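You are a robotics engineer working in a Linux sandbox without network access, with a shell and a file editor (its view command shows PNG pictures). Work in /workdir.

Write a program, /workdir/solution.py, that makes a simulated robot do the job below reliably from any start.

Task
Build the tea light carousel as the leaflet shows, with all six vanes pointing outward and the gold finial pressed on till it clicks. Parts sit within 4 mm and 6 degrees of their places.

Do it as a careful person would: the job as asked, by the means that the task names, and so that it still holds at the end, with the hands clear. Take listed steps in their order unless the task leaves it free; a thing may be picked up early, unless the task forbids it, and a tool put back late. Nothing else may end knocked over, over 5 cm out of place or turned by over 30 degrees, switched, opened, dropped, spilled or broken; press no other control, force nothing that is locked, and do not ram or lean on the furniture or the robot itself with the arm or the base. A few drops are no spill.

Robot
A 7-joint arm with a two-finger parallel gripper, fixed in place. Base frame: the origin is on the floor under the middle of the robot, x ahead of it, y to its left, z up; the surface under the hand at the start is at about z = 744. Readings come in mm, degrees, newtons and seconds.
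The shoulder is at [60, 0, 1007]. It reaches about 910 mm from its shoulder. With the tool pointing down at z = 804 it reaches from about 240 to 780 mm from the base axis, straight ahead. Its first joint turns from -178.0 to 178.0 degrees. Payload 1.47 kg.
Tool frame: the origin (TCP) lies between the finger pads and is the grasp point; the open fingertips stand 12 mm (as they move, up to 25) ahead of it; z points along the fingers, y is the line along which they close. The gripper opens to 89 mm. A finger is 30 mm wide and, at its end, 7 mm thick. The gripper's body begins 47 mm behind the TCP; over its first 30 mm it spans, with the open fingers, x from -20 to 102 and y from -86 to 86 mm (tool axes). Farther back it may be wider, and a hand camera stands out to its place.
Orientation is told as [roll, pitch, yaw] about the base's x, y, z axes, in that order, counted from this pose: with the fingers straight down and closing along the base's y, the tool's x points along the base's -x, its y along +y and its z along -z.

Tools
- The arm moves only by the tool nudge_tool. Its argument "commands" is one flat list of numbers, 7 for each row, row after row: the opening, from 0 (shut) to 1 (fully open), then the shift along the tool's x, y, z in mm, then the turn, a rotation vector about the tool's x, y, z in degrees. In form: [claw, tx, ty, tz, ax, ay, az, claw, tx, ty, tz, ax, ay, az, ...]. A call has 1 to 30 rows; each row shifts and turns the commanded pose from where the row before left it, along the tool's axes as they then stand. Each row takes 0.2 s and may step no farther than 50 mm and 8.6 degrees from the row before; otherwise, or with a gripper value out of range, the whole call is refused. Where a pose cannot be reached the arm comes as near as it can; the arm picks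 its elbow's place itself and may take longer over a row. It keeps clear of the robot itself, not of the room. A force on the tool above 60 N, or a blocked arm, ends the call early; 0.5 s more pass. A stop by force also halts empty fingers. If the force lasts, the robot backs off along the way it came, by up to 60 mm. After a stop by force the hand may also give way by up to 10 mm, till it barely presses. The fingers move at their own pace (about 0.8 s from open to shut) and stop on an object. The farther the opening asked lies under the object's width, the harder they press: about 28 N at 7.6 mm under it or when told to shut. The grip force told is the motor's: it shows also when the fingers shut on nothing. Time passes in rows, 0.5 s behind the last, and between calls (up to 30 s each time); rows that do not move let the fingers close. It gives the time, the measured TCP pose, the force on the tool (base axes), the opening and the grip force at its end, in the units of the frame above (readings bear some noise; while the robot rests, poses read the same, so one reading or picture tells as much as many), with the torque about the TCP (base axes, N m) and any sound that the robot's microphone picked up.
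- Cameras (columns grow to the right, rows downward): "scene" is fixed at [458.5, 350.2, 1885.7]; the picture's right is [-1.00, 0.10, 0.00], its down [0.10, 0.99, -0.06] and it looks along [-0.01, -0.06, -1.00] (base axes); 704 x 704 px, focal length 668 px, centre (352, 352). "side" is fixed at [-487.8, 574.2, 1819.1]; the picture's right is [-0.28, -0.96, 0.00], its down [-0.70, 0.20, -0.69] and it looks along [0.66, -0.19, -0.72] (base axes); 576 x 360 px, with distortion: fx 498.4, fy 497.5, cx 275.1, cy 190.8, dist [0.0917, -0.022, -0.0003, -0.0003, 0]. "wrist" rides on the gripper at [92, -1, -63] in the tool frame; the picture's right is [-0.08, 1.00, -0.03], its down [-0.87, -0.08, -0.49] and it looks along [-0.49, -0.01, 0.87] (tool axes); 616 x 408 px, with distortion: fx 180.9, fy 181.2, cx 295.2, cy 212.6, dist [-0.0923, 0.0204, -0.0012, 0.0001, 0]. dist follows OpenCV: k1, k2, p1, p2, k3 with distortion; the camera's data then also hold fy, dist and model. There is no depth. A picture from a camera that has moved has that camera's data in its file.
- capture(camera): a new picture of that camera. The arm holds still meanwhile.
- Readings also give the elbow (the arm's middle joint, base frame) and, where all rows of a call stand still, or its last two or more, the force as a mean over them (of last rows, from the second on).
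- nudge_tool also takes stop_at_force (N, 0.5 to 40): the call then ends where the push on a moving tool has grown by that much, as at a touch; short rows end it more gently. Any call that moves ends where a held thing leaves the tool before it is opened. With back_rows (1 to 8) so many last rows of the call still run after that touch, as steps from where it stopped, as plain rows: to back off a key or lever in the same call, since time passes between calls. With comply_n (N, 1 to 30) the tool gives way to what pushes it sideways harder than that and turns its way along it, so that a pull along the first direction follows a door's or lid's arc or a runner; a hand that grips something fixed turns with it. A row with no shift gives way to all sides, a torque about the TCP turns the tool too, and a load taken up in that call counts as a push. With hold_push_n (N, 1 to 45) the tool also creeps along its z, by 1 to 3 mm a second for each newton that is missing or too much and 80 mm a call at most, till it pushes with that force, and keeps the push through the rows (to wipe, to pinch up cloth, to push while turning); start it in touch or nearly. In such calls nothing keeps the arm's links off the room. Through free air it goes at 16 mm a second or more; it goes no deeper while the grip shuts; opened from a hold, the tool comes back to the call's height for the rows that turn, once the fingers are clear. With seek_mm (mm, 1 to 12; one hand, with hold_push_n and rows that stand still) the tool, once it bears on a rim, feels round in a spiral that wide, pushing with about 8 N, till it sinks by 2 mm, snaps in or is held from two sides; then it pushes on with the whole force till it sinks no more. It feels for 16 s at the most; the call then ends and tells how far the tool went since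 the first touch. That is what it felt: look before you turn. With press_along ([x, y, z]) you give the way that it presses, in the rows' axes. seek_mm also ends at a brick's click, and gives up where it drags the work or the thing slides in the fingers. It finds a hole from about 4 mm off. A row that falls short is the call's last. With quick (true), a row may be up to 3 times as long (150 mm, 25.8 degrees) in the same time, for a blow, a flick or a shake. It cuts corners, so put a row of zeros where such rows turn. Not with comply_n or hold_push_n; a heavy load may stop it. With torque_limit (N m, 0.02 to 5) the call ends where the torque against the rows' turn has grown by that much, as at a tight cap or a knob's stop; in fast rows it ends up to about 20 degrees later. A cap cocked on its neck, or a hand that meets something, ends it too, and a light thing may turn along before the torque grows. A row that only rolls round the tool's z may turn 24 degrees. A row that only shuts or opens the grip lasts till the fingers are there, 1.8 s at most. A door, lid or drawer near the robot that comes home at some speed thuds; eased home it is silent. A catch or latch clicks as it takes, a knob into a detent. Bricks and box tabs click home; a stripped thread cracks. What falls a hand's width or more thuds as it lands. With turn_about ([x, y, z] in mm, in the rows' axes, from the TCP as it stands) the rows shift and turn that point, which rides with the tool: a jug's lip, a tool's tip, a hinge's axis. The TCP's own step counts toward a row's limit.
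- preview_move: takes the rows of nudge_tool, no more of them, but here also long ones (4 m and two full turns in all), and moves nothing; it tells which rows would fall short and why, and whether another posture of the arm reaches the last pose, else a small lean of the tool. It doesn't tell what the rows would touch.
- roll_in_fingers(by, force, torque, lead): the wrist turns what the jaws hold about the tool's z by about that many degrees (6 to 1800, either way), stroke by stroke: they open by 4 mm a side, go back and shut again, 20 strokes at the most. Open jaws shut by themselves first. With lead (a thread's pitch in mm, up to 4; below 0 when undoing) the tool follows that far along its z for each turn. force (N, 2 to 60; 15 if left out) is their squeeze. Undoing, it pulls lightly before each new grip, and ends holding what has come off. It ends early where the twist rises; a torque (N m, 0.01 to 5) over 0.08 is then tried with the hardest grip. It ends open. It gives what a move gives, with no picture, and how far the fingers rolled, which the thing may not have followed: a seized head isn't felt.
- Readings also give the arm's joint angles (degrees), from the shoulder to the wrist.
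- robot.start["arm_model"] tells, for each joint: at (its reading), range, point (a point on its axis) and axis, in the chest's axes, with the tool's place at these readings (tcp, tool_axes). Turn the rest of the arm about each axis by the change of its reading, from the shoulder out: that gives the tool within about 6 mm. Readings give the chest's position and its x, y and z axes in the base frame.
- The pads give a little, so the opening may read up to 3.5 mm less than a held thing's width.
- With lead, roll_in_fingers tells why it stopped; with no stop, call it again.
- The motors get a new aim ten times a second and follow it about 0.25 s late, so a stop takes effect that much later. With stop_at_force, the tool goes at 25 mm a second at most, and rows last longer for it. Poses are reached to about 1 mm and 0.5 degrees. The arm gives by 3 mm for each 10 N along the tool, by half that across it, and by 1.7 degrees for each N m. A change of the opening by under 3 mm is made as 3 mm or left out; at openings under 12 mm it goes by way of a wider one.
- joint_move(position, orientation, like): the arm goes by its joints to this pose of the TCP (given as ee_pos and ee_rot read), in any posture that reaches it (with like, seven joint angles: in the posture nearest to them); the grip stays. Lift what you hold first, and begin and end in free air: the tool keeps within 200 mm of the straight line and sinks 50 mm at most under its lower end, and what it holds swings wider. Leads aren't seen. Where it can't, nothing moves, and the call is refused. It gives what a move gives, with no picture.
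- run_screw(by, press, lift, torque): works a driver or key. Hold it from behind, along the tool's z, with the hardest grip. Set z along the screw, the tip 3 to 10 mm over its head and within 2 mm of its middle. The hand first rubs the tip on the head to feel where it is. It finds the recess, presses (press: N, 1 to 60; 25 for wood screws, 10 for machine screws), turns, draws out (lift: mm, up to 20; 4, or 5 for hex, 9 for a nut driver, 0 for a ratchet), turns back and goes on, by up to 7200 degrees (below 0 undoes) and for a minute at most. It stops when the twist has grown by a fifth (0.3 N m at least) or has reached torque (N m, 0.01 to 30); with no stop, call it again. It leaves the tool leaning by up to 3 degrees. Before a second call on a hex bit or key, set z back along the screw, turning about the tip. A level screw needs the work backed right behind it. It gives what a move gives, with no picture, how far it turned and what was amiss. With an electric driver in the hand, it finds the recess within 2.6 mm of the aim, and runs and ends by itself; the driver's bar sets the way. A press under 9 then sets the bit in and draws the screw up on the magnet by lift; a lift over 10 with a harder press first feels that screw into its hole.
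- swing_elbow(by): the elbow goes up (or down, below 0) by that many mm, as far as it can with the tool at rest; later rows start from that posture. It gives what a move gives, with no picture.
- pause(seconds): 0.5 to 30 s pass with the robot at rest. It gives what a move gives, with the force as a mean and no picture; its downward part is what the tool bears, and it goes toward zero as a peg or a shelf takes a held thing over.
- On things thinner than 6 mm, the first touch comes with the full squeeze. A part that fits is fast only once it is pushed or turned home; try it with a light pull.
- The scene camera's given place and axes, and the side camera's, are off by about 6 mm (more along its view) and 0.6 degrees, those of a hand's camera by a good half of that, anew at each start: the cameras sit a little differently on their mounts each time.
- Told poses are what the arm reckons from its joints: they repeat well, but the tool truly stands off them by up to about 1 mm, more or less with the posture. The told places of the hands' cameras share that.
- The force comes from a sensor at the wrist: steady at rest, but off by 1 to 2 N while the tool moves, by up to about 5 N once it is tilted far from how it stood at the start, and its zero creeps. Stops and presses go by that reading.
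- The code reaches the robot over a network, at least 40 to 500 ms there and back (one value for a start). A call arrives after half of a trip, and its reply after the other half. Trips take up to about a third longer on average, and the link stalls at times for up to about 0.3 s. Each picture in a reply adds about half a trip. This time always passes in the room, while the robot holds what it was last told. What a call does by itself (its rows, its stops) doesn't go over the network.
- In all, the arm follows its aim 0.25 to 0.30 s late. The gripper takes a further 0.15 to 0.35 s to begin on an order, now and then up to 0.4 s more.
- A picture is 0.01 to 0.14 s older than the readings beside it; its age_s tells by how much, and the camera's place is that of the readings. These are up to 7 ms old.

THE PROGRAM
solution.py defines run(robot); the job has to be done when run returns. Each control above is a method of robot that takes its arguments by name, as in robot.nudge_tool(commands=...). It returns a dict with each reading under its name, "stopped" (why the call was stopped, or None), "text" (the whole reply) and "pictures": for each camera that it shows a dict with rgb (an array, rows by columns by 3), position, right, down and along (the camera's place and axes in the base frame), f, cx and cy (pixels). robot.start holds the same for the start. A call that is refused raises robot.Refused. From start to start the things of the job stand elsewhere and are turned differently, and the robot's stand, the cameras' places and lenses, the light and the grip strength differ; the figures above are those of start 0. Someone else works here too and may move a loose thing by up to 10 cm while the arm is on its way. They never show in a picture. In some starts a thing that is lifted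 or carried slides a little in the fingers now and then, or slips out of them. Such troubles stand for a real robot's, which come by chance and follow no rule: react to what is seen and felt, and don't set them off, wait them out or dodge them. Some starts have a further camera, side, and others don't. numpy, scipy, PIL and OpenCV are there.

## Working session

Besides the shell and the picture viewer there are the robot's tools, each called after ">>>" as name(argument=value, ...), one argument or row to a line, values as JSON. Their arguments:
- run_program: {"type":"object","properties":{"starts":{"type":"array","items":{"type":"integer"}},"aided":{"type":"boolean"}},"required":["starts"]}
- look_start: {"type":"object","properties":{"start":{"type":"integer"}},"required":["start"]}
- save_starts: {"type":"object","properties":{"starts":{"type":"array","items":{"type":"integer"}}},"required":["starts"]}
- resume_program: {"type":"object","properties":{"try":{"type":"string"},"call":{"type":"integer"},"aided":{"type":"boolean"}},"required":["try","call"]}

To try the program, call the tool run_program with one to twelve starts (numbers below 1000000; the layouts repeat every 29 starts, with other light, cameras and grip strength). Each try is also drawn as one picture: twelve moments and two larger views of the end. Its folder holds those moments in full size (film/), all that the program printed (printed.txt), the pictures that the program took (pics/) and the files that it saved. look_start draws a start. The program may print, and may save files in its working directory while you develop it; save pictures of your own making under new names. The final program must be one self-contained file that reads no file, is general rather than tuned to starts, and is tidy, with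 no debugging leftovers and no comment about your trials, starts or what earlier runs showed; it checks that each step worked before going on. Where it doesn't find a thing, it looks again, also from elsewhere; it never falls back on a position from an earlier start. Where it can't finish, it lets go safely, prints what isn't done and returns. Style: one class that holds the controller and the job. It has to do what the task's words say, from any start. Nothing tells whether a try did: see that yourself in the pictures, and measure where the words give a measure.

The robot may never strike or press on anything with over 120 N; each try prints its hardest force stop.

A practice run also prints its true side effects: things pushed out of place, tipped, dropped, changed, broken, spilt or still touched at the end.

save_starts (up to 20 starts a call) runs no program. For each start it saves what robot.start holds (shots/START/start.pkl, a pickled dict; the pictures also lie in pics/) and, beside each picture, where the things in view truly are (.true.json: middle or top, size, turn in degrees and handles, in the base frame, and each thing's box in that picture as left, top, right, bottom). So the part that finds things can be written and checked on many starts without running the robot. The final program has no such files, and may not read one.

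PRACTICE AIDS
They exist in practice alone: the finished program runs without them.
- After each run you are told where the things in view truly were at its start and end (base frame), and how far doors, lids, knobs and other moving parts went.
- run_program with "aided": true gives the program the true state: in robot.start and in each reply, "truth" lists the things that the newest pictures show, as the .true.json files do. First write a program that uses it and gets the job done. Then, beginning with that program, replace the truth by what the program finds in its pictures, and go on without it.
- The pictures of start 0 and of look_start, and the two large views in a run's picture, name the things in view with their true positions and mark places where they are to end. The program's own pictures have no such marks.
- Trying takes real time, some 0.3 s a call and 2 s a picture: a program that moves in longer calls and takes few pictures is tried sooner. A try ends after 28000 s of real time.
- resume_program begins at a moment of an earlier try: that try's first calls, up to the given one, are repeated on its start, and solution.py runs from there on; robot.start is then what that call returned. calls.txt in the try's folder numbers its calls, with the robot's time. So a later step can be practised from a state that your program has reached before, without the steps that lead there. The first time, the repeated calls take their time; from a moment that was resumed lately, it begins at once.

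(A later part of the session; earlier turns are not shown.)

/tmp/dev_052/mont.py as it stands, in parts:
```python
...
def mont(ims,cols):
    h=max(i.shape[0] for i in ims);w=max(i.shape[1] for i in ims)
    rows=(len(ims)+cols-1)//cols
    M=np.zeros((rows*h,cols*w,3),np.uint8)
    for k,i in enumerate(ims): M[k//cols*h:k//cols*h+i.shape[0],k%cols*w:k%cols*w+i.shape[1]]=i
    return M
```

>>> run_program(
  starts=[144,165,166,167,168,170,171,172,173,174,175,176],
)

```text
start 144: the program ran to its end; ended at 1259 s after 678 calls; force stops 0; side effects: none; picture: runs/053_start144/film.png
truly, at the start (base frame, mm): carousel base middle [390.0, 366.0, 757.0], turned -54.0 degrees; tea light middle [672.0, 11.0, 741.0], turned 91.0 degrees; tea light middle [616.0, 36.0, 741.0], turned -166.0 degrees; tea light middle [34.0, 542.0, 741.0], turned -153.0 degrees; tea light middle [578.0, 410.0, 741.0], turned -171.0 degrees; carousel spindle middle [547.0, 222.0, 836.0], turned -66.0 degrees; turntable middle [290.0, 204.0, 747.0], turned -33.0 degrees; fir tree middle [574.0, 96.0, 761.0], turned 38.0 degrees; fir tree middle [630.0, 188.0, 761.0], turned 161.0 degrees; fir tree middle [560.0, -31.0, 761.0], turned 91.0 degrees; fir tree middle [729.0, 182.0, 761.0], turned -172.0 degrees; vane hub middle [436.0, 134.0, 741.0], turned 28.0 degrees; wooden vane middle [159.0, 742.0, 740.0], turned 101.0 degrees; wooden vane middle [104.0, 501.0, 740.0], turned 49.0 degrees; wooden vane middle [-54.0, 660.0, 740.0], turned -153.0 degrees; wooden vane middle [239.0, 602.0, 740.0], turned 88.0 degrees
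truly, at the end (base frame, mm): carousel base middle [390.0, 366.0, 757.0], turned -54.0 degrees; tea light middle [311.0, 380.0, 760.0], turned 99.0 degrees; tea light middle [469.0, 353.0, 760.0], turned 96.0 degrees; tea light middle [402.0, 445.0, 760.0], turned -56.0 degrees; tea light middle [377.0, 287.0, 760.0], turned -93.0 degrees; carousel spindle middle [390.0, 366.0, 849.0], turned -99.0 degrees; turntable middle [391.0, 366.0, 803.0], turned -83.0 degrees; fir tree middle [387.0, 398.0, 823.0], turned 139.0 degrees; fir tree middle [395.0, 334.0, 823.0], turned 3.0 degrees; fir tree middle [423.0, 370.0, 823.0], turned 141.0 degrees; fir tree middle [358.0, 362.0, 823.0], turned 110.0 degrees; vane hub middle [391.0, 366.0, 924.0], turned -37.0 degrees; wooden vane middle [449.0, 390.0, 932.0], turned 23.0 degrees; wooden vane middle [399.0, 429.0, 932.0], turned 83.0 degrees; wooden vane middle [382.0, 303.0, 932.0], turned -97.0 degrees; wooden vane middle [441.0, 327.0, 932.0], turned -37.0 degrees

start 165: the program ran to its end; ended at 1287 s after 688 calls; force stops 0; side effects: none; picture: runs/053_start165/film.png
truly, at the start (base frame, mm): carousel base middle [488.0, -60.0, 766.0], turned -86.0 degrees; tea light middle [526.0, 473.0, 750.0], turned 1.0 degrees; tea light middle [538.0, -413.0, 750.0], turned 130.0 degrees; tea light middle [432.0, -245.0, 750.0], turned -176.0 degrees; tea light middle [367.0, -153.0, 750.0], turned 149.0 degrees; carousel spindle middle [555.0, -263.0, 847.0], turned -93.0 degrees; turntable middle [319.0, 185.0, 756.0], turned -129.0 degrees; fir tree middle [310.0, -179.0, 770.0], turned 144.0 degrees; fir tree middle [421.0, -328.0, 770.0], turned -105.0 degrees; fir tree middle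 [592.0, -172.0, 770.0], turned 63.0 degrees; fir tree middle [537.0, -200.0, 770.0], turned 96.0 degrees; vane hub middle [626.0, -485.0, 750.0], turned 133.0 degrees; wooden vane middle [394.0, 494.0, 749.0], turned -98.0 degrees; wooden vane middle [427.0, 330.0, 768.0], turned 27.0 degrees; wooden vane middle [450.0, 284.0, 768.0], turned 27.0 degrees; wooden vane middle [284.0, 362.0, 749.0], turned -59.0 degrees
truly, at the end (base frame, mm): carousel base middle [488.0, -60.0, 766.0], turned -86.0 degrees; tea light middle [426.0, -7.0, 769.0], turned 34.0 degrees; tea light middle [434.0, -122.0, 769.0], turned -168.0 degrees; tea light middle [542.0, 2.0, 769.0], turned 114.0 degrees; tea light middle [551.0, -114.0, 769.0], turned -88.0 degrees; carousel spindle middle [488.0, -60.0, 860.0], turned -114.0 degrees; turntable middle [488.0, -61.0, 813.0], turned -54.0 degrees; fir tree middle [509.0, -88.0, 834.0], turned 150.0 degrees; fir tree middle [469.0, -34.0, 834.0], turned 141.0 degrees; fir tree middle [515.0, -41.0, 834.0], turned 85.0 degrees; fir tree middle [462.0, -81.0, 834.0], turned -2.0 degrees; vane hub middle [489.0, -61.0, 938.0], turned 36.0 degrees; wooden vane middle [548.0, -87.0, 946.0], turned -24.0 degrees; wooden vane middle [482.0, 4.0, 946.0], turned 96.0 degrees; wooden vane middle [495.0, -126.0, 946.0], turned -84.0 degrees; wooden vane middle [429.0, -34.0, 946.0], turned 156.0 degrees

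start 166: the program ran to its end; ended at 1948 s after 996 calls; force stops 0; side effects: none; picture: runs/053_start166/film.png
truly, at the start (base frame, mm): carousel base middle [424.0, 157.0, 757.0], turned -96.0 degrees; tea light middle [336.0, -340.0, 741.0], turned 126.0 degrees; tea light middle [558.0, -288.0, 741.0], turned 79.0 degrees; tea light middle [600.0, 492.0, 741.0], turned 38.0 degrees; tea light middle [741.0, -238.0, 741.0], turned 30.0 degrees; carousel spindle middle [446.0, -85.0, 837.0], turned -108.0 degrees; turntable middle [289.0, 330.0, 746.0], turned 62.0 degrees; fir tree middle [580.0, -233.0, 761.0], turned 168.0 degrees; fir tree middle [626.0, -20.0, 761.0], turned -152.0 degrees; fir tree middle [364.0, 7.0, 761.0], turned 94.0 degrees; fir tree middle [552.0, -119.0, 761.0], turned 159.0 degrees; vane hub middle [335.0, -212.0, 741.0], turned 166.0 degrees; wooden vane middle [545.0, 588.0, 740.0], turned -56.0 degrees; wooden vane middle [660.0, 399.0, 740.0], turned 19.0 degrees; wooden vane middle [257.0, 456.0, 740.0], turned -17.0 degrees; wooden vane middle [455.0, 399.0, 740.0], turned 68.0 degrees
truly, at the end (base frame, mm): carousel base middle [424.0, 157.0, 757.0], turned -96.0 degrees; tea light middle [488.0, 207.0, 760.0], turned 170.0 degrees; tea light middle [475.0, 93.0, 760.0], turned 90.0 degrees; tea light middle [360.0, 105.0, 760.0], turned 148.0 degrees; tea light middle [372.0, 220.0, 760.0], turned 15.0 degrees; carousel spindle middle [425.0, 157.0, 850.0], turned -90.0 degrees; turntable middle [425.0, 157.0, 804.0], turned -22.0 degrees; fir tree middle [394.0, 170.0, 824.0], turned 81.0 degrees; fir tree middle [413.0, 126.0, 824.0], turned 17.0 degrees; fir tree middle [456.0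, 145.0, 823.0], turned 74.0 degrees; fir tree middle [438.0, 188.0, 824.0], turned -116.0 degrees; vane hub middle [427.0, 157.0, 927.0], turned -67.0 degrees; wooden vane middle [466.0, 209.0, 934.0], turned 54.0 degrees; wooden vane middle [67.0, 202.0, 49.0], turned -92.0 degrees; wooden vane middle [453.0, 98.0, 934.0], turned -67.0 degrees; wooden vane middle [389.0, 105.0, 937.0], turned -127.0 degrees
tea light (4 to go): a tea light is not where it was seen.
vane (6 to go): the arm did not get through (out of reach).
vane (1 to go): the vane left the fingers.
vane (1 to go): the vane cannot be reached.
vane (1 to go): a vane was not found.
vane (1 to go): the vane cannot be reached.
vane (1 to go): the vane cannot be reached.
vane (1 to go): the vane cannot be reached.
vane (1 to go): the vane cannot be reached.
vane (1 to go): a vane is not where it was seen.
vane (1 to go): the vane cannot be reached.
vane (1 to go): the vane cannot be reached.
vane (1 to go): the vane cannot be reached.
vane (1 to go): a vane is not where it was seen.
vane (1 to go): the vane cannot be reached.
Not done: vane (1 to go) and the steps after it.

start 167: the program ran to its end; ended at 1212 s after 661 calls; force stops 0; side effects: none; picture: runs/053_start167/film.png
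truly, at the start (base frame, mm): carousel base middle [458.0, 245.0, 770.0], turned -63.0 degrees; tea light middle [579.0, -39.0, 754.0], turned -146.0 degrees; tea light middle [152.0, 456.0, 754.0], turned -139.0 degrees; tea light middle [600.0, 329.0, 754.0], turned 44.0 degrees; tea light middle [320.0, 141.0, 754.0], turned 28.0 degrees; carousel spindle middle [568.0, 121.0, 850.0], turned -27.0 degrees; turntable middle [246.0, 368.0, 760.0], turned 27.0 degrees; fir tree middle [844.0, -66.0, 774.0], turned 61.0 degrees; fir tree middle [705.0, 144.0, 774.0], turned -176.0 degrees; fir tree middle [729.0, -50.0, 774.0], turned -7.0 degrees; fir tree middle [646.0, 81.0, 774.0], turned 113.0 degrees; vane hub middle [691.0, 212.0, 754.0], turned -154.0 degrees; wooden vane middle [373.0, 685.0, 753.0], turned 134.0 degrees; wooden vane middle [483.0, 543.0, 753.0], turned -52.0 degrees; wooden vane middle [215.0, 722.0, 753.0], turned 180.0 degrees; wooden vane middle [150.0, 567.0, 753.0], turned -125.0 degrees
truly, at the end (base frame, mm): carousel base middle [458.0, 245.0, 770.0], turned -63.0 degrees; tea light middle [432.0, 167.0, 773.0], turned -138.0 degrees; tea light middle [380.0, 270.0, 773.0], turned 139.0 degrees; tea light middle [484.0, 321.0, 773.0], turned 115.0 degrees; tea light middle [534.0, 219.0, 773.0], turned 6.0 degrees; carousel spindle middle [457.0, 244.0, 863.0], turned -39.0 degrees; turntable middle [458.0, 245.0, 817.0], turned -110.0 degrees; fir tree middle [447.0, 214.0, 837.0], turned 174.0 degrees; fir tree middle [489.0, 233.0, 837.0], turned 58.0 degrees; fir tree middle [427.0, 256.0, 837.0], turned -102.0 degrees; fir tree middle [469.0, 276.0, 837.0], turned -99.0 degrees; vane hub middle [458.0, 244.0, 940.0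], turned -81.0 degrees; wooden vane middle [507.0, 285.0, 948.0], turned 39.0 degrees; wooden vane middle [408.0, 204.0, 948.0], turned -141.0 degrees; wooden vane middle [468.0, 181.0, 948.0], turned -81.0 degrees; wooden vane middle [397.0, 267.0, 948.0], turned 159.0 degrees
tea light (2 to go): a tea light is not where it was seen.
tree (4 to go): a tree was not found.

start 168: the program ran to its end; ended at 1495 s after 670 calls; force stops 0; side effects: none; picture: runs/053_start168/film.png
truly, at the start (base frame, mm): carousel base middle [559.0, -5.0, 759.0], turned 84.0 degrees; tea light middle [617.0, -225.0, 742.0], turned -159.0 degrees; tea light middle [490.0, -335.0, 742.0], turned -178.0 degrees; tea light middle [303.0, 50.0, 742.0], turned 102.0 degrees; tea light middle [415.0, -154.0, 742.0], turned 82.0 degrees; carousel spindle middle [503.0, -233.0, 842.0], turned 85.0 degrees; turntable middle [351.0, 160.0, 748.0], turned 132.0 degrees; fir tree middle [330.0, -83.0, 763.0], turned 147.0 degrees; fir tree middle [633.0, -308.0, 763.0], turned -149.0 degrees; fir tree middle [405.0, -220.0, 763.0], turned 48.0 degrees; fir tree middle [338.0, -248.0, 763.0], turned 80.0 degrees; vane hub middle [273.0, 360.0, 742.0], turned 146.0 degrees; wooden vane middle [598.0, 478.0, 741.0], turned 34.0 degrees; wooden vane middle [503.0, 366.0, 761.0], turned 20.0 degrees; wooden vane middle [731.0, 338.0, 741.0], turned 1.0 degrees; wooden vane middle [380.0, 447.0, 741.0], turned 100.0 degrees
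truly, at the end (base frame, mm): carousel base middle [559.0, -5.0, 759.0], turned 84.0 degrees; tea light middle [494.0, -59.0, 762.0], turned 149.0 degrees; tea light middle [506.0, 60.0, 762.0], turned -82.0 degrees; tea light middle [625.0, 48.0, 762.0], turned -155.0 degrees; tea light middle [612.0, -70.0, 762.0], turned 59.0 degrees; carousel spindle middle [560.0, -5.0, 856.0], turned 84.0 degrees; turntable middle [560.0, -5.0, 808.0], turned 128.0 degrees; fir tree middle [587.0, 16.0, 828.0], turned 142.0 degrees; fir tree middle [533.0, -26.0, 829.0], turned -21.0 degrees; fir tree middle [539.0, 22.0, 829.0], turned -122.0 degrees; fir tree middle [581.0, -32.0, 829.0], turned -18.0 degrees; vane hub middle [560.0, -5.0, 936.0], turned -6.0 degrees; wooden vane middle [600.0, 49.0, 944.0], turned 54.0 degrees; wooden vane middle [533.0, 57.0, 944.0], turned 114.0 degrees; wooden vane middle [494.0, 3.0, 945.0], turned 174.0 degrees; wooden vane middle [521.0, -59.0, 945.0], turned -126.0 degrees
tea light (3 to go): a tea light is not where it was seen.

start 170: the program ran to its end; ended at 1302 s after 688 calls; force stops 0; side effects: none; picture: runs/053_start170/film.png
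truly, at the start (base frame, mm): carousel base middle [495.0, -3.0, 770.0], turned 31.0 degrees; tea light middle [261.0, 102.0, 753.0], turned -87.0 degrees; tea light middle [632.0, -192.0, 753.0], turned -177.0 degrees; tea light middle [489.0, -344.0, 753.0], turned -103.0 degrees; tea light middle [320.0, -76.0, 753.0], turned -122.0 degrees; carousel spindle middle [562.0, -186.0, 853.0], turned -152.0 degrees; turntable middle [316.0, 249.0, 759.0], turned -31.0 degrees; fir tree middle [358.0, -409.0, 774.0], turned -118.0 degrees; fir tree middle [654.0, 5.0, 774.0], turned 178.0 degrees; fir tree middle [471.0, -243.0, 774.0], turned 32.0 degrees; fir tree middle [693.0, -360.0, 774.0], turned 49.0 degrees; vane hub middle [293.0, 343.0, 753.0], turned -58.0 degrees; wooden vane middle [491.0, 486.0, 752.0], turned -75.0 degrees; wooden vane middle [355.0, 500.0, 752.0], turned 119.0 degrees; wooden vane middle [476.0, 323.0, 772.0], turned 1.0 degrees; wooden vane middle [578.0, 406.0, 752.0], turned 95.0 degrees
truly, at the end (base frame, mm): carousel base middle [495.0, -3.0, 770.0], turned 31.0 degrees; tea light middle [575.0, -24.0, 773.0], turned -87.0 degrees; tea light middle [413.0, 17.0, 773.0], turned -161.0 degrees; tea light middle [474.0, -85.0, 773.0], turned -136.0 degrees; tea light middle [515.0, 78.0, 773.0], turned -105.0 degrees; carousel spindle middle [495.0, -3.0, 866.0], turned 171.0 degrees; turntable middle [495.0, -3.0, 818.0], turned -47.0 degrees; fir tree middle [472.0, 22.0, 839.0], turned -15.0 degrees; fir tree middle [518.0, -28.0, 839.0], turned 43.0 degrees; fir tree middle [520.0, 21.0, 839.0], turned 152.0 degrees; fir tree middle [470.0, -26.0, 839.0], turned 166.0 degrees; vane hub middle [495.0, -3.0, 946.0],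 turned 106.0 degrees; wooden vane middle [431.0, 14.0, 954.0], turned 166.0 degrees; wooden vane middle [513.0, -67.0, 954.0], turned -74.0 degrees; wooden vane middle [478.0, 61.0, 954.0], turned 106.0 degrees; wooden vane middle [542.0, 45.0, 954.0], turned 46.0 degrees
vane (4 to go): a vane is not where it was seen.

start 171: the program ran to its end; ended at 1326 s after 671 calls; force stops 0; side effects: none; picture: runs/053_start171/film.png
truly, at the start (base frame, mm): carousel base middle [514.0, 358.0, 759.0], turned -35.0 degrees; tea light middle [466.0, 179.0, 742.0], turned -68.0 degrees; tea light middle [556.0, 201.0, 742.0], turned 52.0 degrees; tea light middle [138.0, 382.0, 742.0], turned 40.0 degrees; tea light middle [533.0, 88.0, 742.0], turned -6.0 degrees; carousel spindle middle [674.0, 229.0, 838.0], turned -93.0 degrees; turntable middle [330.0, 229.0, 748.0], turned 151.0 degrees; fir tree middle [776.0, 307.0, 762.0], turned -119.0 degrees; fir tree middle [733.0, -10.0, 762.0], turned 176.0 degrees; fir tree middle [661.0, 112.0, 762.0], turned 83.0 degrees; fir tree middle [596.0, 50.0, 762.0], turned 112.0 degrees; vane hub middle [783.0, 122.0, 742.0], turned 52.0 degrees; wooden vane middle [49.0, 543.0, 742.0], turned 17.0 degrees; wooden vane middle [342.0, 767.0, 742.0], turned -118.0 degrees; wooden vane middle [164.0, 733.0, 742.0], turned 144.0 degrees; wooden vane middle [254.0, 440.0, 742.0], turned 47.0 degrees
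truly, at the end (base frame, mm): carousel base middle [514.0, 358.0, 759.0], turned -35.0 degrees; tea light middle [527.0, 278.0, 762.0], turned -73.0 degrees; tea light middle [594.0, 371.0, 762.0], turned 107.0 degrees; tea light middle [500.0, 438.0, 762.0], turned 63.0 degrees; tea light middle [434.0, 345.0, 762.0], turned 3.0 degrees; carousel spindle middle [514.0, 358.0, 852.0], turned -60.0 degrees; turntable middle [514.0, 358.0, 805.0], turned -3.0 degrees; fir tree middle [481.0, 360.0, 825.0], turned -122.0 degrees; fir tree middle [512.0, 325.0, 826.0], turned -174.0 degrees; fir tree middle [547.0, 356.0, 825.0], turned -55.0 degrees; fir tree middle [516.0, 392.0, 825.0], turned -86.0 degrees; vane hub middle [514.0, 358.0, 929.0], turned 131.0 degrees; wooden vane middle [472.0, 407.0, 936.0], turned 131.0 degrees; wooden vane middle [451.0, 347.0, 936.0], turned -169.0 degrees; wooden vane middle [578.0, 370.0, 936.0], turned 11.0 degrees; wooden vane middle [556.0, 309.0, 937.0], turned -49.0 degrees

start 172: the program ran to its end; ended at 1241 s after 706 calls; force stops 0; side effects: none; picture: runs/053_start172/film.png
truly, at the start (base frame, mm): carousel base middle [555.0, 281.0, 768.0], turned 41.0 degrees; tea light middle [740.0, 159.0, 752.0], turned -168.0 degrees; tea light middle [704.0, -116.0, 752.0], turned -141.0 degrees; tea light middle [765.0, -80.0, 752.0], turned -31.0 degrees; tea light middle [566.0, 9.0, 752.0], turned 44.0 degrees; carousel spindle middle [678.0, 42.0, 848.0], turned -109.0 degrees; turntable middle [281.0, 239.0, 758.0], turned -153.0 degrees; fir tree middle [802.0, 113.0, 772.0], turned 89.0 degrees; fir tree middle [479.0, 8.0, 772.0], turned -22.0 degrees; fir tree middle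 [529.0, -36.0, 772.0], turned -120.0 degrees; fir tree middle [664.0, 146.0, 772.0], turned -29.0 degrees; vane hub middle [225.0, 317.0, 752.0], turned -71.0 degrees; wooden vane middle [442.0, 567.0, 751.0], turned -101.0 degrees; wooden vane middle [164.0, 624.0, 751.0], turned 26.0 degrees; wooden vane middle [94.0, 438.0, 751.0], turned -165.0 degrees; wooden vane middle [259.0, 410.0, 751.0], turned -71.0 degrees
truly, at the end (base frame, mm): carousel base middle [555.0, 281.0, 768.0], turned 41.0 degrees; tea light middle [549.0, 200.0, 771.0], turned -141.0 degrees; tea light middle [561.0, 363.0, 771.0], turned -145.0 degrees; tea light middle [473.0, 287.0, 771.0], turned -19.0 degrees; tea light middle [636.0, 276.0, 771.0], turned 158.0 degrees; carousel spindle middle [555.0, 281.0, 862.0], turned -93.0 degrees; turntable middle [555.0, 281.0, 815.0], turned 161.0 degrees; fir tree middle [544.0, 250.0, 836.0], turned -169.0 degrees; fir tree middle [586.0, 271.0, 836.0], turned 7.0 degrees; fir tree middle [566.0, 313.0, 835.0], turned -20.0 degrees; fir tree middle [523.0, 292.0, 835.0], turned -72.0 degrees; vane hub middle [554.0, 282.0, 939.0], turned -93.0 degrees; wooden vane middle [558.0, 346.0, 947.0], turned 87.0 degrees; wooden vane middle [551.0, 217.0, 947.0], turned -93.0 degrees; wooden vane middle [612.0, 311.0, 947.0], turned 27.0 degrees; wooden vane middle [497.0, 252.0, 947.0], turned -153.0 degrees
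tea light (1 to go): a tea light is not where it was seen.
tree (4 to go): the tree left the fingers.

start 173: the program ran to its end; ended at 1273 s after 708 calls; force stops 0; side effects: none; picture: runs/053_start173/film.png
truly, at the start (base frame, mm): carousel base middle [390.0, 366.0, 757.0], turned -54.0 degrees; tea light middle [672.0, 11.0, 741.0], turned 91.0 degrees; tea light middle [616.0, 36.0, 741.0], turned -166.0 degrees; tea light middle [34.0, 542.0, 741.0], turned -153.0 degrees; tea light middle [578.0, 410.0, 741.0], turned -171.0 degrees; carousel spindle middle [547.0, 222.0, 836.0], turned -66.0 degrees; turntable middle [290.0, 204.0, 747.0], turned -33.0 degrees; fir tree middle [574.0, 96.0, 761.0], turned 38.0 degrees; fir tree middle [630.0, 188.0, 761.0], turned 161.0 degrees; fir tree middle [560.0, -31.0, 761.0], turned 91.0 degrees; fir tree middle [729.0, 182.0, 761.0], turned -172.0 degrees; vane hub middle [436.0, 134.0, 741.0], turned 28.0 degrees; wooden vane middle [170.0, 743.0, 740.0], turned 97.0 degrees; wooden vane middle [105.0, 501.0, 740.0], turned 51.0 degrees; wooden vane middle [-52.0, 658.0, 740.0], turned -153.0 degrees; wooden vane middle [244.0, 599.0, 740.0], turned 87.0 degrees
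truly, at the end (base frame, mm): carousel base middle [390.0, 366.0, 757.0], turned -54.0 degrees; tea light middle [311.0, 379.0, 760.0], turned -174.0 degrees; tea light middle [469.0, 354.0, 760.0], turned -162.0 degrees; tea light middle [402.0, 445.0, 760.0], turned -149.0 degrees; tea light middle [378.0, 287.0, 760.0], turned -178.0 degrees; carousel spindle middle [391.0, 367.0, 849.0], turned -126.0 degrees; turntable middle [391.0, 367.0, 803.0], turned 94.0 degrees; fir tree middle [389.0, 399.0, 823.0], turned 133.0 degrees; fir tree middle [393.0, 334.0, 823.0], turned 0.0 degrees; fir tree middle [423.0, 369.0, 823.0], turned 50.0 degrees; fir tree middle [358.0, 364.0, 823.0], turned 104.0 degrees; vane hub middle [391.0, 367.0, 924.0], turned -8.0 degrees; wooden vane middle [430.0, 417.0, 932.0], turned 52.0 degrees; wooden vane middle [454.0, 358.0, 932.0], turned -8.0 degrees; wooden vane middle [415.0, 308.0, 932.0], turned -68.0 degrees; wooden vane middle [367.0, 426.0, 932.0], turned 112.0 degrees
vane (5 to go): the vane left the fingers.
vane (4 to go): the vane left the fingers.

start 174: the program ran to its end; ended at 1252 s after 674 calls; force stops 0; side effects: none; picture: runs/053_start174/film.png
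truly, at the start (base frame, mm): carousel base middle [442.0, 252.0, 768.0], turned -61.0 degrees; tea light middle [382.0, 38.0, 752.0], turned -78.0 degrees; tea light middle [493.0, 11.0, 752.0], turned -113.0 degrees; tea light middle [734.0, -77.0, 752.0], turned -41.0 degrees; tea light middle [640.0, 216.0, 752.0], turned -46.0 degrees; carousel spindle middle [532.0, 98.0, 849.0], turned -13.0 degrees; turntable middle [290.0, 362.0, 758.0], turned -31.0 degrees; fir tree middle [746.0, 195.0, 772.0], turned -70.0 degrees; fir tree middle [799.0, 241.0, 772.0], turned 22.0 degrees; fir tree middle [677.0, 71.0, 772.0], turned -96.0 degrees; fir tree middle [592.0, -26.0, 772.0], turned -133.0 degrees; vane hub middle [148.0, 638.0, 752.0], turned 43.0 degrees; wooden vane middle [239.0, 445.0, 751.0], turned -144.0 degrees; wooden vane middle [139.0, 469.0, 751.0], turned -124.0 degrees; wooden vane middle [579.0, 312.0, 751.0], turned -65.0 degrees; wooden vane middle [371.0, 523.0, 770.0], turned 52.0 degrees
truly, at the end (base frame, mm): carousel base middle [442.0, 252.0, 768.0], turned -61.0 degrees; tea light middle [465.0, 331.0, 771.0], turned -8.0 degrees; tea light middle [521.0, 230.0, 771.0], turned -157.0 degrees; tea light middle [419.0, 173.0, 771.0], turned 34.0 degrees; tea light middle [364.0, 275.0, 771.0], turned -32.0 degrees; carousel spindle middle [442.0, 252.0, 862.0], turned -24.0 degrees; turntable middle [443.0, 252.0, 815.0], turned 168.0 degrees; fir tree middle [410.0, 259.0, 836.0], turned -152.0 degrees; fir tree middle [436.0, 219.0, 836.0], turned 56.0 degrees; fir tree middle [475.0, 245.0, 836.0], turned 154.0 degrees; fir tree middle [450.0, 285.0, 836.0], turned -12.0 degrees; vane hub middle [443.0, 252.0, 940.0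], turned -74.0 degrees; wooden vane middle [379.0, 268.0, 948.0], turned 166.0 degrees; wooden vane middle [506.0, 236.0, 948.0], turned -14.0 degrees; wooden vane middle [425.0, 315.0, 948.0], turned 106.0 degrees; wooden vane middle [460.0, 189.0, 948.0], turned -74.0 degrees

start 175: the program ran to its end; ended at 1373 s after 701 calls; force stops 0; side effects: none; picture: runs/053_start175/film.png
truly, at the start (base frame, mm): carousel base middle [492.0, 111.0, 767.0], turned -98.0 degrees; tea light middle [298.0, -192.0, 750.0], turned -135.0 degrees; tea light middle [429.0, -369.0, 750.0], turned -98.0 degrees; tea light middle [421.0, -276.0, 750.0], turned -154.0 degrees; tea light middle [601.0, -405.0, 750.0], turned -43.0 degrees; carousel spindle middle [449.0, -111.0, 849.0], turned -30.0 degrees; turntable middle [387.0, 374.0, 756.0], turned 145.0 degrees; fir tree middle [703.0, 152.0, 771.0], turned -23.0 degrees; fir tree middle [645.0, 85.0, 771.0], turned -85.0 degrees; fir tree middle [342.0, -288.0, 771.0], turned -164.0 degrees; fir tree middle [505.0, -294.0, 771.0], turned -105.0 degrees; vane hub middle [625.0, 605.0, 750.0], turned 86.0 degrees; wooden vane middle [664.0, 256.0, 749.0], turned 73.0 degrees; wooden vane middle [407.0, 571.0, 749.0], turned 124.0 degrees; wooden vane middle [606.0, 455.0, 756.0], turned 78.0 degrees; wooden vane middle [339.0, 193.0, 749.0], turned -87.0 degrees
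truly, at the end (base frame, mm): carousel base middle [492.0, 111.0, 767.0], turned -98.0 degrees; tea light middle [559.0, 160.0, 770.0], turned -22.0 degrees; tea light middle [442.0, 177.0, 770.0], turned -49.0 degrees; tea light middle [541.0, 43.0, 770.0], turned 137.0 degrees; tea light middle [424.0, 61.0, 770.0], turned -59.0 degrees; carousel spindle middle [492.0, 111.0, 863.0], turned 26.0 degrees; turntable middle [493.0, 111.0, 815.0], turned 144.0 degrees; fir tree middle [473.0, 84.0, 836.0], turned 94.0 degrees; fir tree middle [513.0, 139.0, 835.0], turned -104.0 degrees; fir tree middle [521.0, 92.0, 836.0], turned 132.0 degrees; fir tree middle [465.0, 131.0, 836.0], turned 68.0 degrees; vane hub middle [493.0, 111.0, 942.0], turned 53.0 degrees; wooden vane middle [533.0, 164.0, 949.0], turned 53.0 degrees; wooden vane middle [519.0, 50.0, 950.0], turned -67.0 degrees; wooden vane middle [467.0, 172.0, 949.0], turned 113.0 degrees; wooden vane middle [559.0, 103.0, 950.0], turned -7.0 degrees
tea light (4 to go): a tea light is not where it was seen.

start 176: the program ran to its end; ended at 1417 s after 725 calls; force stops 0; side effects: none; picture: runs/053_start176/film.png
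truly, at the start (base frame, mm): carousel base middle [518.0, -104.0, 768.0], turned 119.0 degrees; tea light middle [581.0, -396.0, 752.0], turned -168.0 degrees; tea light middle [327.0, -212.0, 752.0], turned -51.0 degrees; tea light middle [575.0, -538.0, 752.0], turned 161.0 degrees; tea light middle [318.0, -388.0, 752.0], turned -121.0 degrees; carousel spindle middle [538.0, -311.0, 847.0], turned 167.0 degrees; turntable middle [286.0, -23.0, 758.0], turned 46.0 degrees; fir tree middle [362.0, -348.0, 772.0], turned 120.0 degrees; fir tree middle [312.0, -142.0, 772.0], turned 123.0 degrees; fir tree middle [431.0, -349.0, 772.0], turned -55.0 degrees; fir tree middle [375.0, -573.0, 772.0], turned 130.0 degrees; vane hub middle [328.0, 189.0, 752.0], turned 131.0 degrees; wooden vane middle [368.0, 106.0, 751.0], turned 155.0 degrees; wooden vane middle [322.0, 320.0, 751.0], turned 121.0 degrees; wooden vane middle [442.0, 436.0, 751.0], turned 88.0 degrees; wooden vane middle [594.0, 228.0, 751.0], turned -85.0 degrees
truly, at the end (base frame, mm): carousel base middle [518.0, -104.0, 768.0], turned 119.0 degrees; tea light middle [497.0, -181.0, 771.0], turned -78.0 degrees; tea light middle [595.0, -125.0, 771.0], turned 25.0 degrees; tea light middle [441.0, -82.0, 771.0], turned 88.0 degrees; tea light middle [540.0, -26.0, 771.0], turned -106.0 degrees; carousel spindle middle [518.0, -104.0, 860.0], turned -161.0 degrees; turntable middle [518.0, -104.0, 814.0], turned 31.0 degrees; fir tree middle [535.0, -131.0, 834.0], turned 163.0 degrees; fir tree middle [546.0, -87.0, 834.0], turned -132.0 degrees; fir tree middle [502.0, -76.0, 834.0], turned 125.0 degrees; fir tree middle [491.0, -120.0, 834.0], turned 160.0 degrees; vane hub middle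 [519.0, -103.0, 936.0], turned -33.0 degrees; wooden vane middle [465.0, -69.0, 944.0], turned 147.0 degrees; wooden vane middle [515.0, -167.0, 944.0], turned -93.0 degrees; wooden vane middle [522.0, -40.0, 944.0], turned 87.0 degrees; wooden vane middle [572.0, -138.0, 944.0], turned -33.0 degrees
tea light (1 to go): the tea light did not go in.
turntable (1 to go): a turntable is not where it was seen.
```

```bash
cd /workdir && dev/ends 53; ls runs/053_start166/pics | wc -l; ls runs/053_start166/pics | grep scene.png; cat dev/w
```

```text
558
000_scene.png
004_scene.png
028_scene.png
029_scene.png
042_scene.png
1002_scene.png
1005_scene.png
1027_scene.png
1030_scene.png
1046_scene.png
1049_scene.png
495_scene.png
744_scene.png
747_scene.png
767_scene.png
770_scene.png
811_scene.png
814_scene.png
835_scene.png
838_scene.png
860_scene.png
863_scene.png
884_scene.png
887_scene.png
909_scene.png
912_scene.png
928_scene.png
931_scene.png
952_scene.png
955_scene.png
973_scene.png
976_scene.png
#!/usr/bin/env python3
# w run start from to : prints between call numbers
import sys,re,glob
r,s,a,b=sys.argv[1:5];n=0
for l in open(glob.glob(f'/workdir/runs/{int(r):03d}_start{s}')[0]+'/printed.txt'):
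    m=re.match(r'(?:  ! )?(\d+) ',l);n=int(m.group(1)) if m else n
    if int(a)<=n<=int(b) and l.strip() and 'touch []' not in l: print(re.sub(r'^(\d+) \d+s',r'\1',re.sub(' +',' ',l.strip()))[:160])
```

View /workdir/v/a.png

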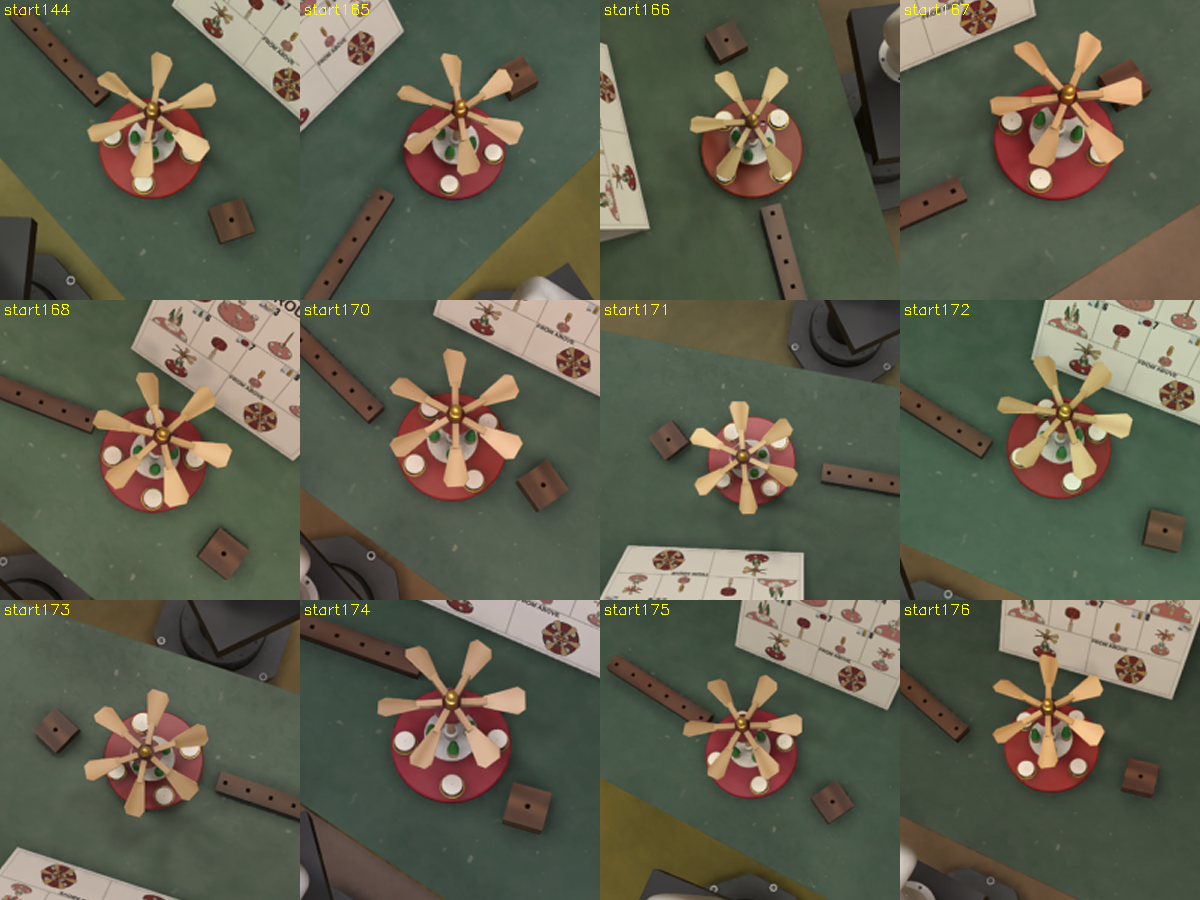

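```bash
cd /workdir && d=runs/053_start166; ls $d/pics | grep png | sort -n | awk -F_ '$1>=722 && $1<=748' | tr '\n' ' '; echo; python3 - <<'E'
exec(open('/workdir/dev/tl.py').read())
d='/workdir/runs/053_start166'
fs=sorted(glob.glob(d+'/pics/*.png'),key=lambda f:int(f.split('/')[-1].split('_')[0]))
fs=[f for f in fs if 730<=int(f.split('/')[-1].split('_')[0])<=744]
ims=[]
for f in fs[-6:]:
    j=json.load(open(f[:-4]+'.json'));print(f.split('/')[-1],np.round(j['position']),np.round(j['along'],2))
    ims.append(cv2.resize(cv2.imread(f),(616,408)))
cv2.imwrite('/workdir/v/a.png',mont(ims,2))
E
sed -n 690,730p $d/calls.txt | tr '\n' ';'
```

```text
723_wrist.png 725_wrist.png 728_wrist.png 744_scene.png 747_scene.png 
744_scene.png [ 510.  528. 2233.] [-0.03 -0.24 -0.97]
690 1381.7 s joint_move;691 1383.9 s joint_move;692 1385.4 s nudge_tool;693 1385.7 s capture;694 1387.9 s nudge_tool;695 1390.7 s joint_move;696 1392.6 s nudge_tool;697 1392.8 s capture;698 1395.3 s nudge_tool;699 1397.6 s joint_move;700 1399.4 s nudge_tool;701 1399.7 s capture;702 1402.2 s nudge_tool;703 1404.7 s joint_move;704 1406.3 s nudge_tool;705 1406.6 s capture;706 1410.4 s nudge_tool;707 1412.8 s joint_move;708 1415.0 s joint_move;709 1415.3 s capture;710 1418.5 s joint_move;711 1421.0 s joint_move;712 1421.3 s capture;713 1424.2 s joint_move;714 1426.1 s joint_move;715 1427.5 s nudge_tool;716 1427.8 s capture;717 1430.0 s nudge_tool;718 1432.5 s joint_move;719 1434.7 s nudge_tool;720 1435.0 s capture;721 1437.3 s nudge_tool;722 1439.8 s joint_move;723 1441.6 s nudge_tool;724 1441.9 s capture;725 1444.3 s nudge_tool;726 1447.4 s joint_move;727 1449.2 s nudge_tool;728 1449.5 s capture;729 1452.1 s nudge_tool;730 1454.1 s joint_move;
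```

View /workdir/v/a.png

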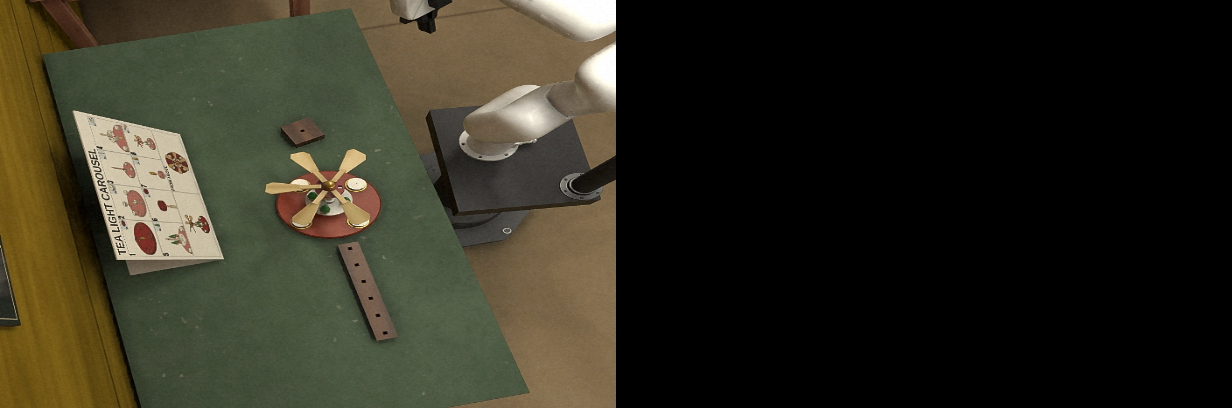

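```bash
cd /workdir && d=runs/053_start166; python3 - <<'E'
exec(open('/workdir/dev/tl.py').read())
d='/workdir/runs/053_start166'
fs=sorted(glob.glob(d+'/pics/*.png'),key=lambda f:int(f.split('/')[-1].split('_')[0]))
fs=[f for f in fs if 700<=int(f.split('/')[-1].split('_')[0])<=730]
ims=[]
for f in fs[-4:]:
    j=json.load(open(f[:-4]+'.json'));print(f.split('/')[-1],np.round(j['position']),np.round(j['along'],2))
    ims.append(cv2.resize(cv2.imread(f),(616,408)))
cv2.imwrite('/workdir/v/a.png',mont(ims,2))
E
sed -n 660,689p $d/calls.txt | tr '\n' ';'
```

```text
720_wrist.png [ 512. -290.  872.] [-0.38  0.59 -0.72]
723_wrist.png [ 571. -284.  872.] [-0.38  0.59 -0.72]
725_wrist.png [ 550. -286.  833.] [-0.38  0.59 -0.71]
728_wrist.png [ 541. -287.  816.] [-0.38  0.59 -0.71]
660 1317.9 s capture;661 1322.9 s joint_move;662 1324.5 s nudge_tool;663 1324.8 s capture;664 1326.8 s nudge_tool;665 1328.3 s nudge_tool;666 1328.6 s capture;667 1332.4 s nudge_tool;668 1332.7 s capture;669 1335.3 s nudge_tool;670 1337.0 s nudge_tool;671 1337.2 s capture;672 1340.2 s nudge_tool;673 1344.7 s nudge_tool;674 1348.3 s nudge_tool;675 1350.1 s joint_move;676 1353.5 s nudge_tool;677 1355.0 s nudge_tool;678 1358.9 s nudge_tool;679 1360.4 s nudge_tool;680 1361.8 s nudge_tool;681 1363.2 s nudge_tool;682 1366.0 s nudge_tool;683 1368.5 s joint_move;684 1370.5 s joint_move;685 1372.5 s joint_move;686 1372.8 s capture;687 1376.2 s joint_move;688 1378.5 s joint_move;689 1378.8 s capture;
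```

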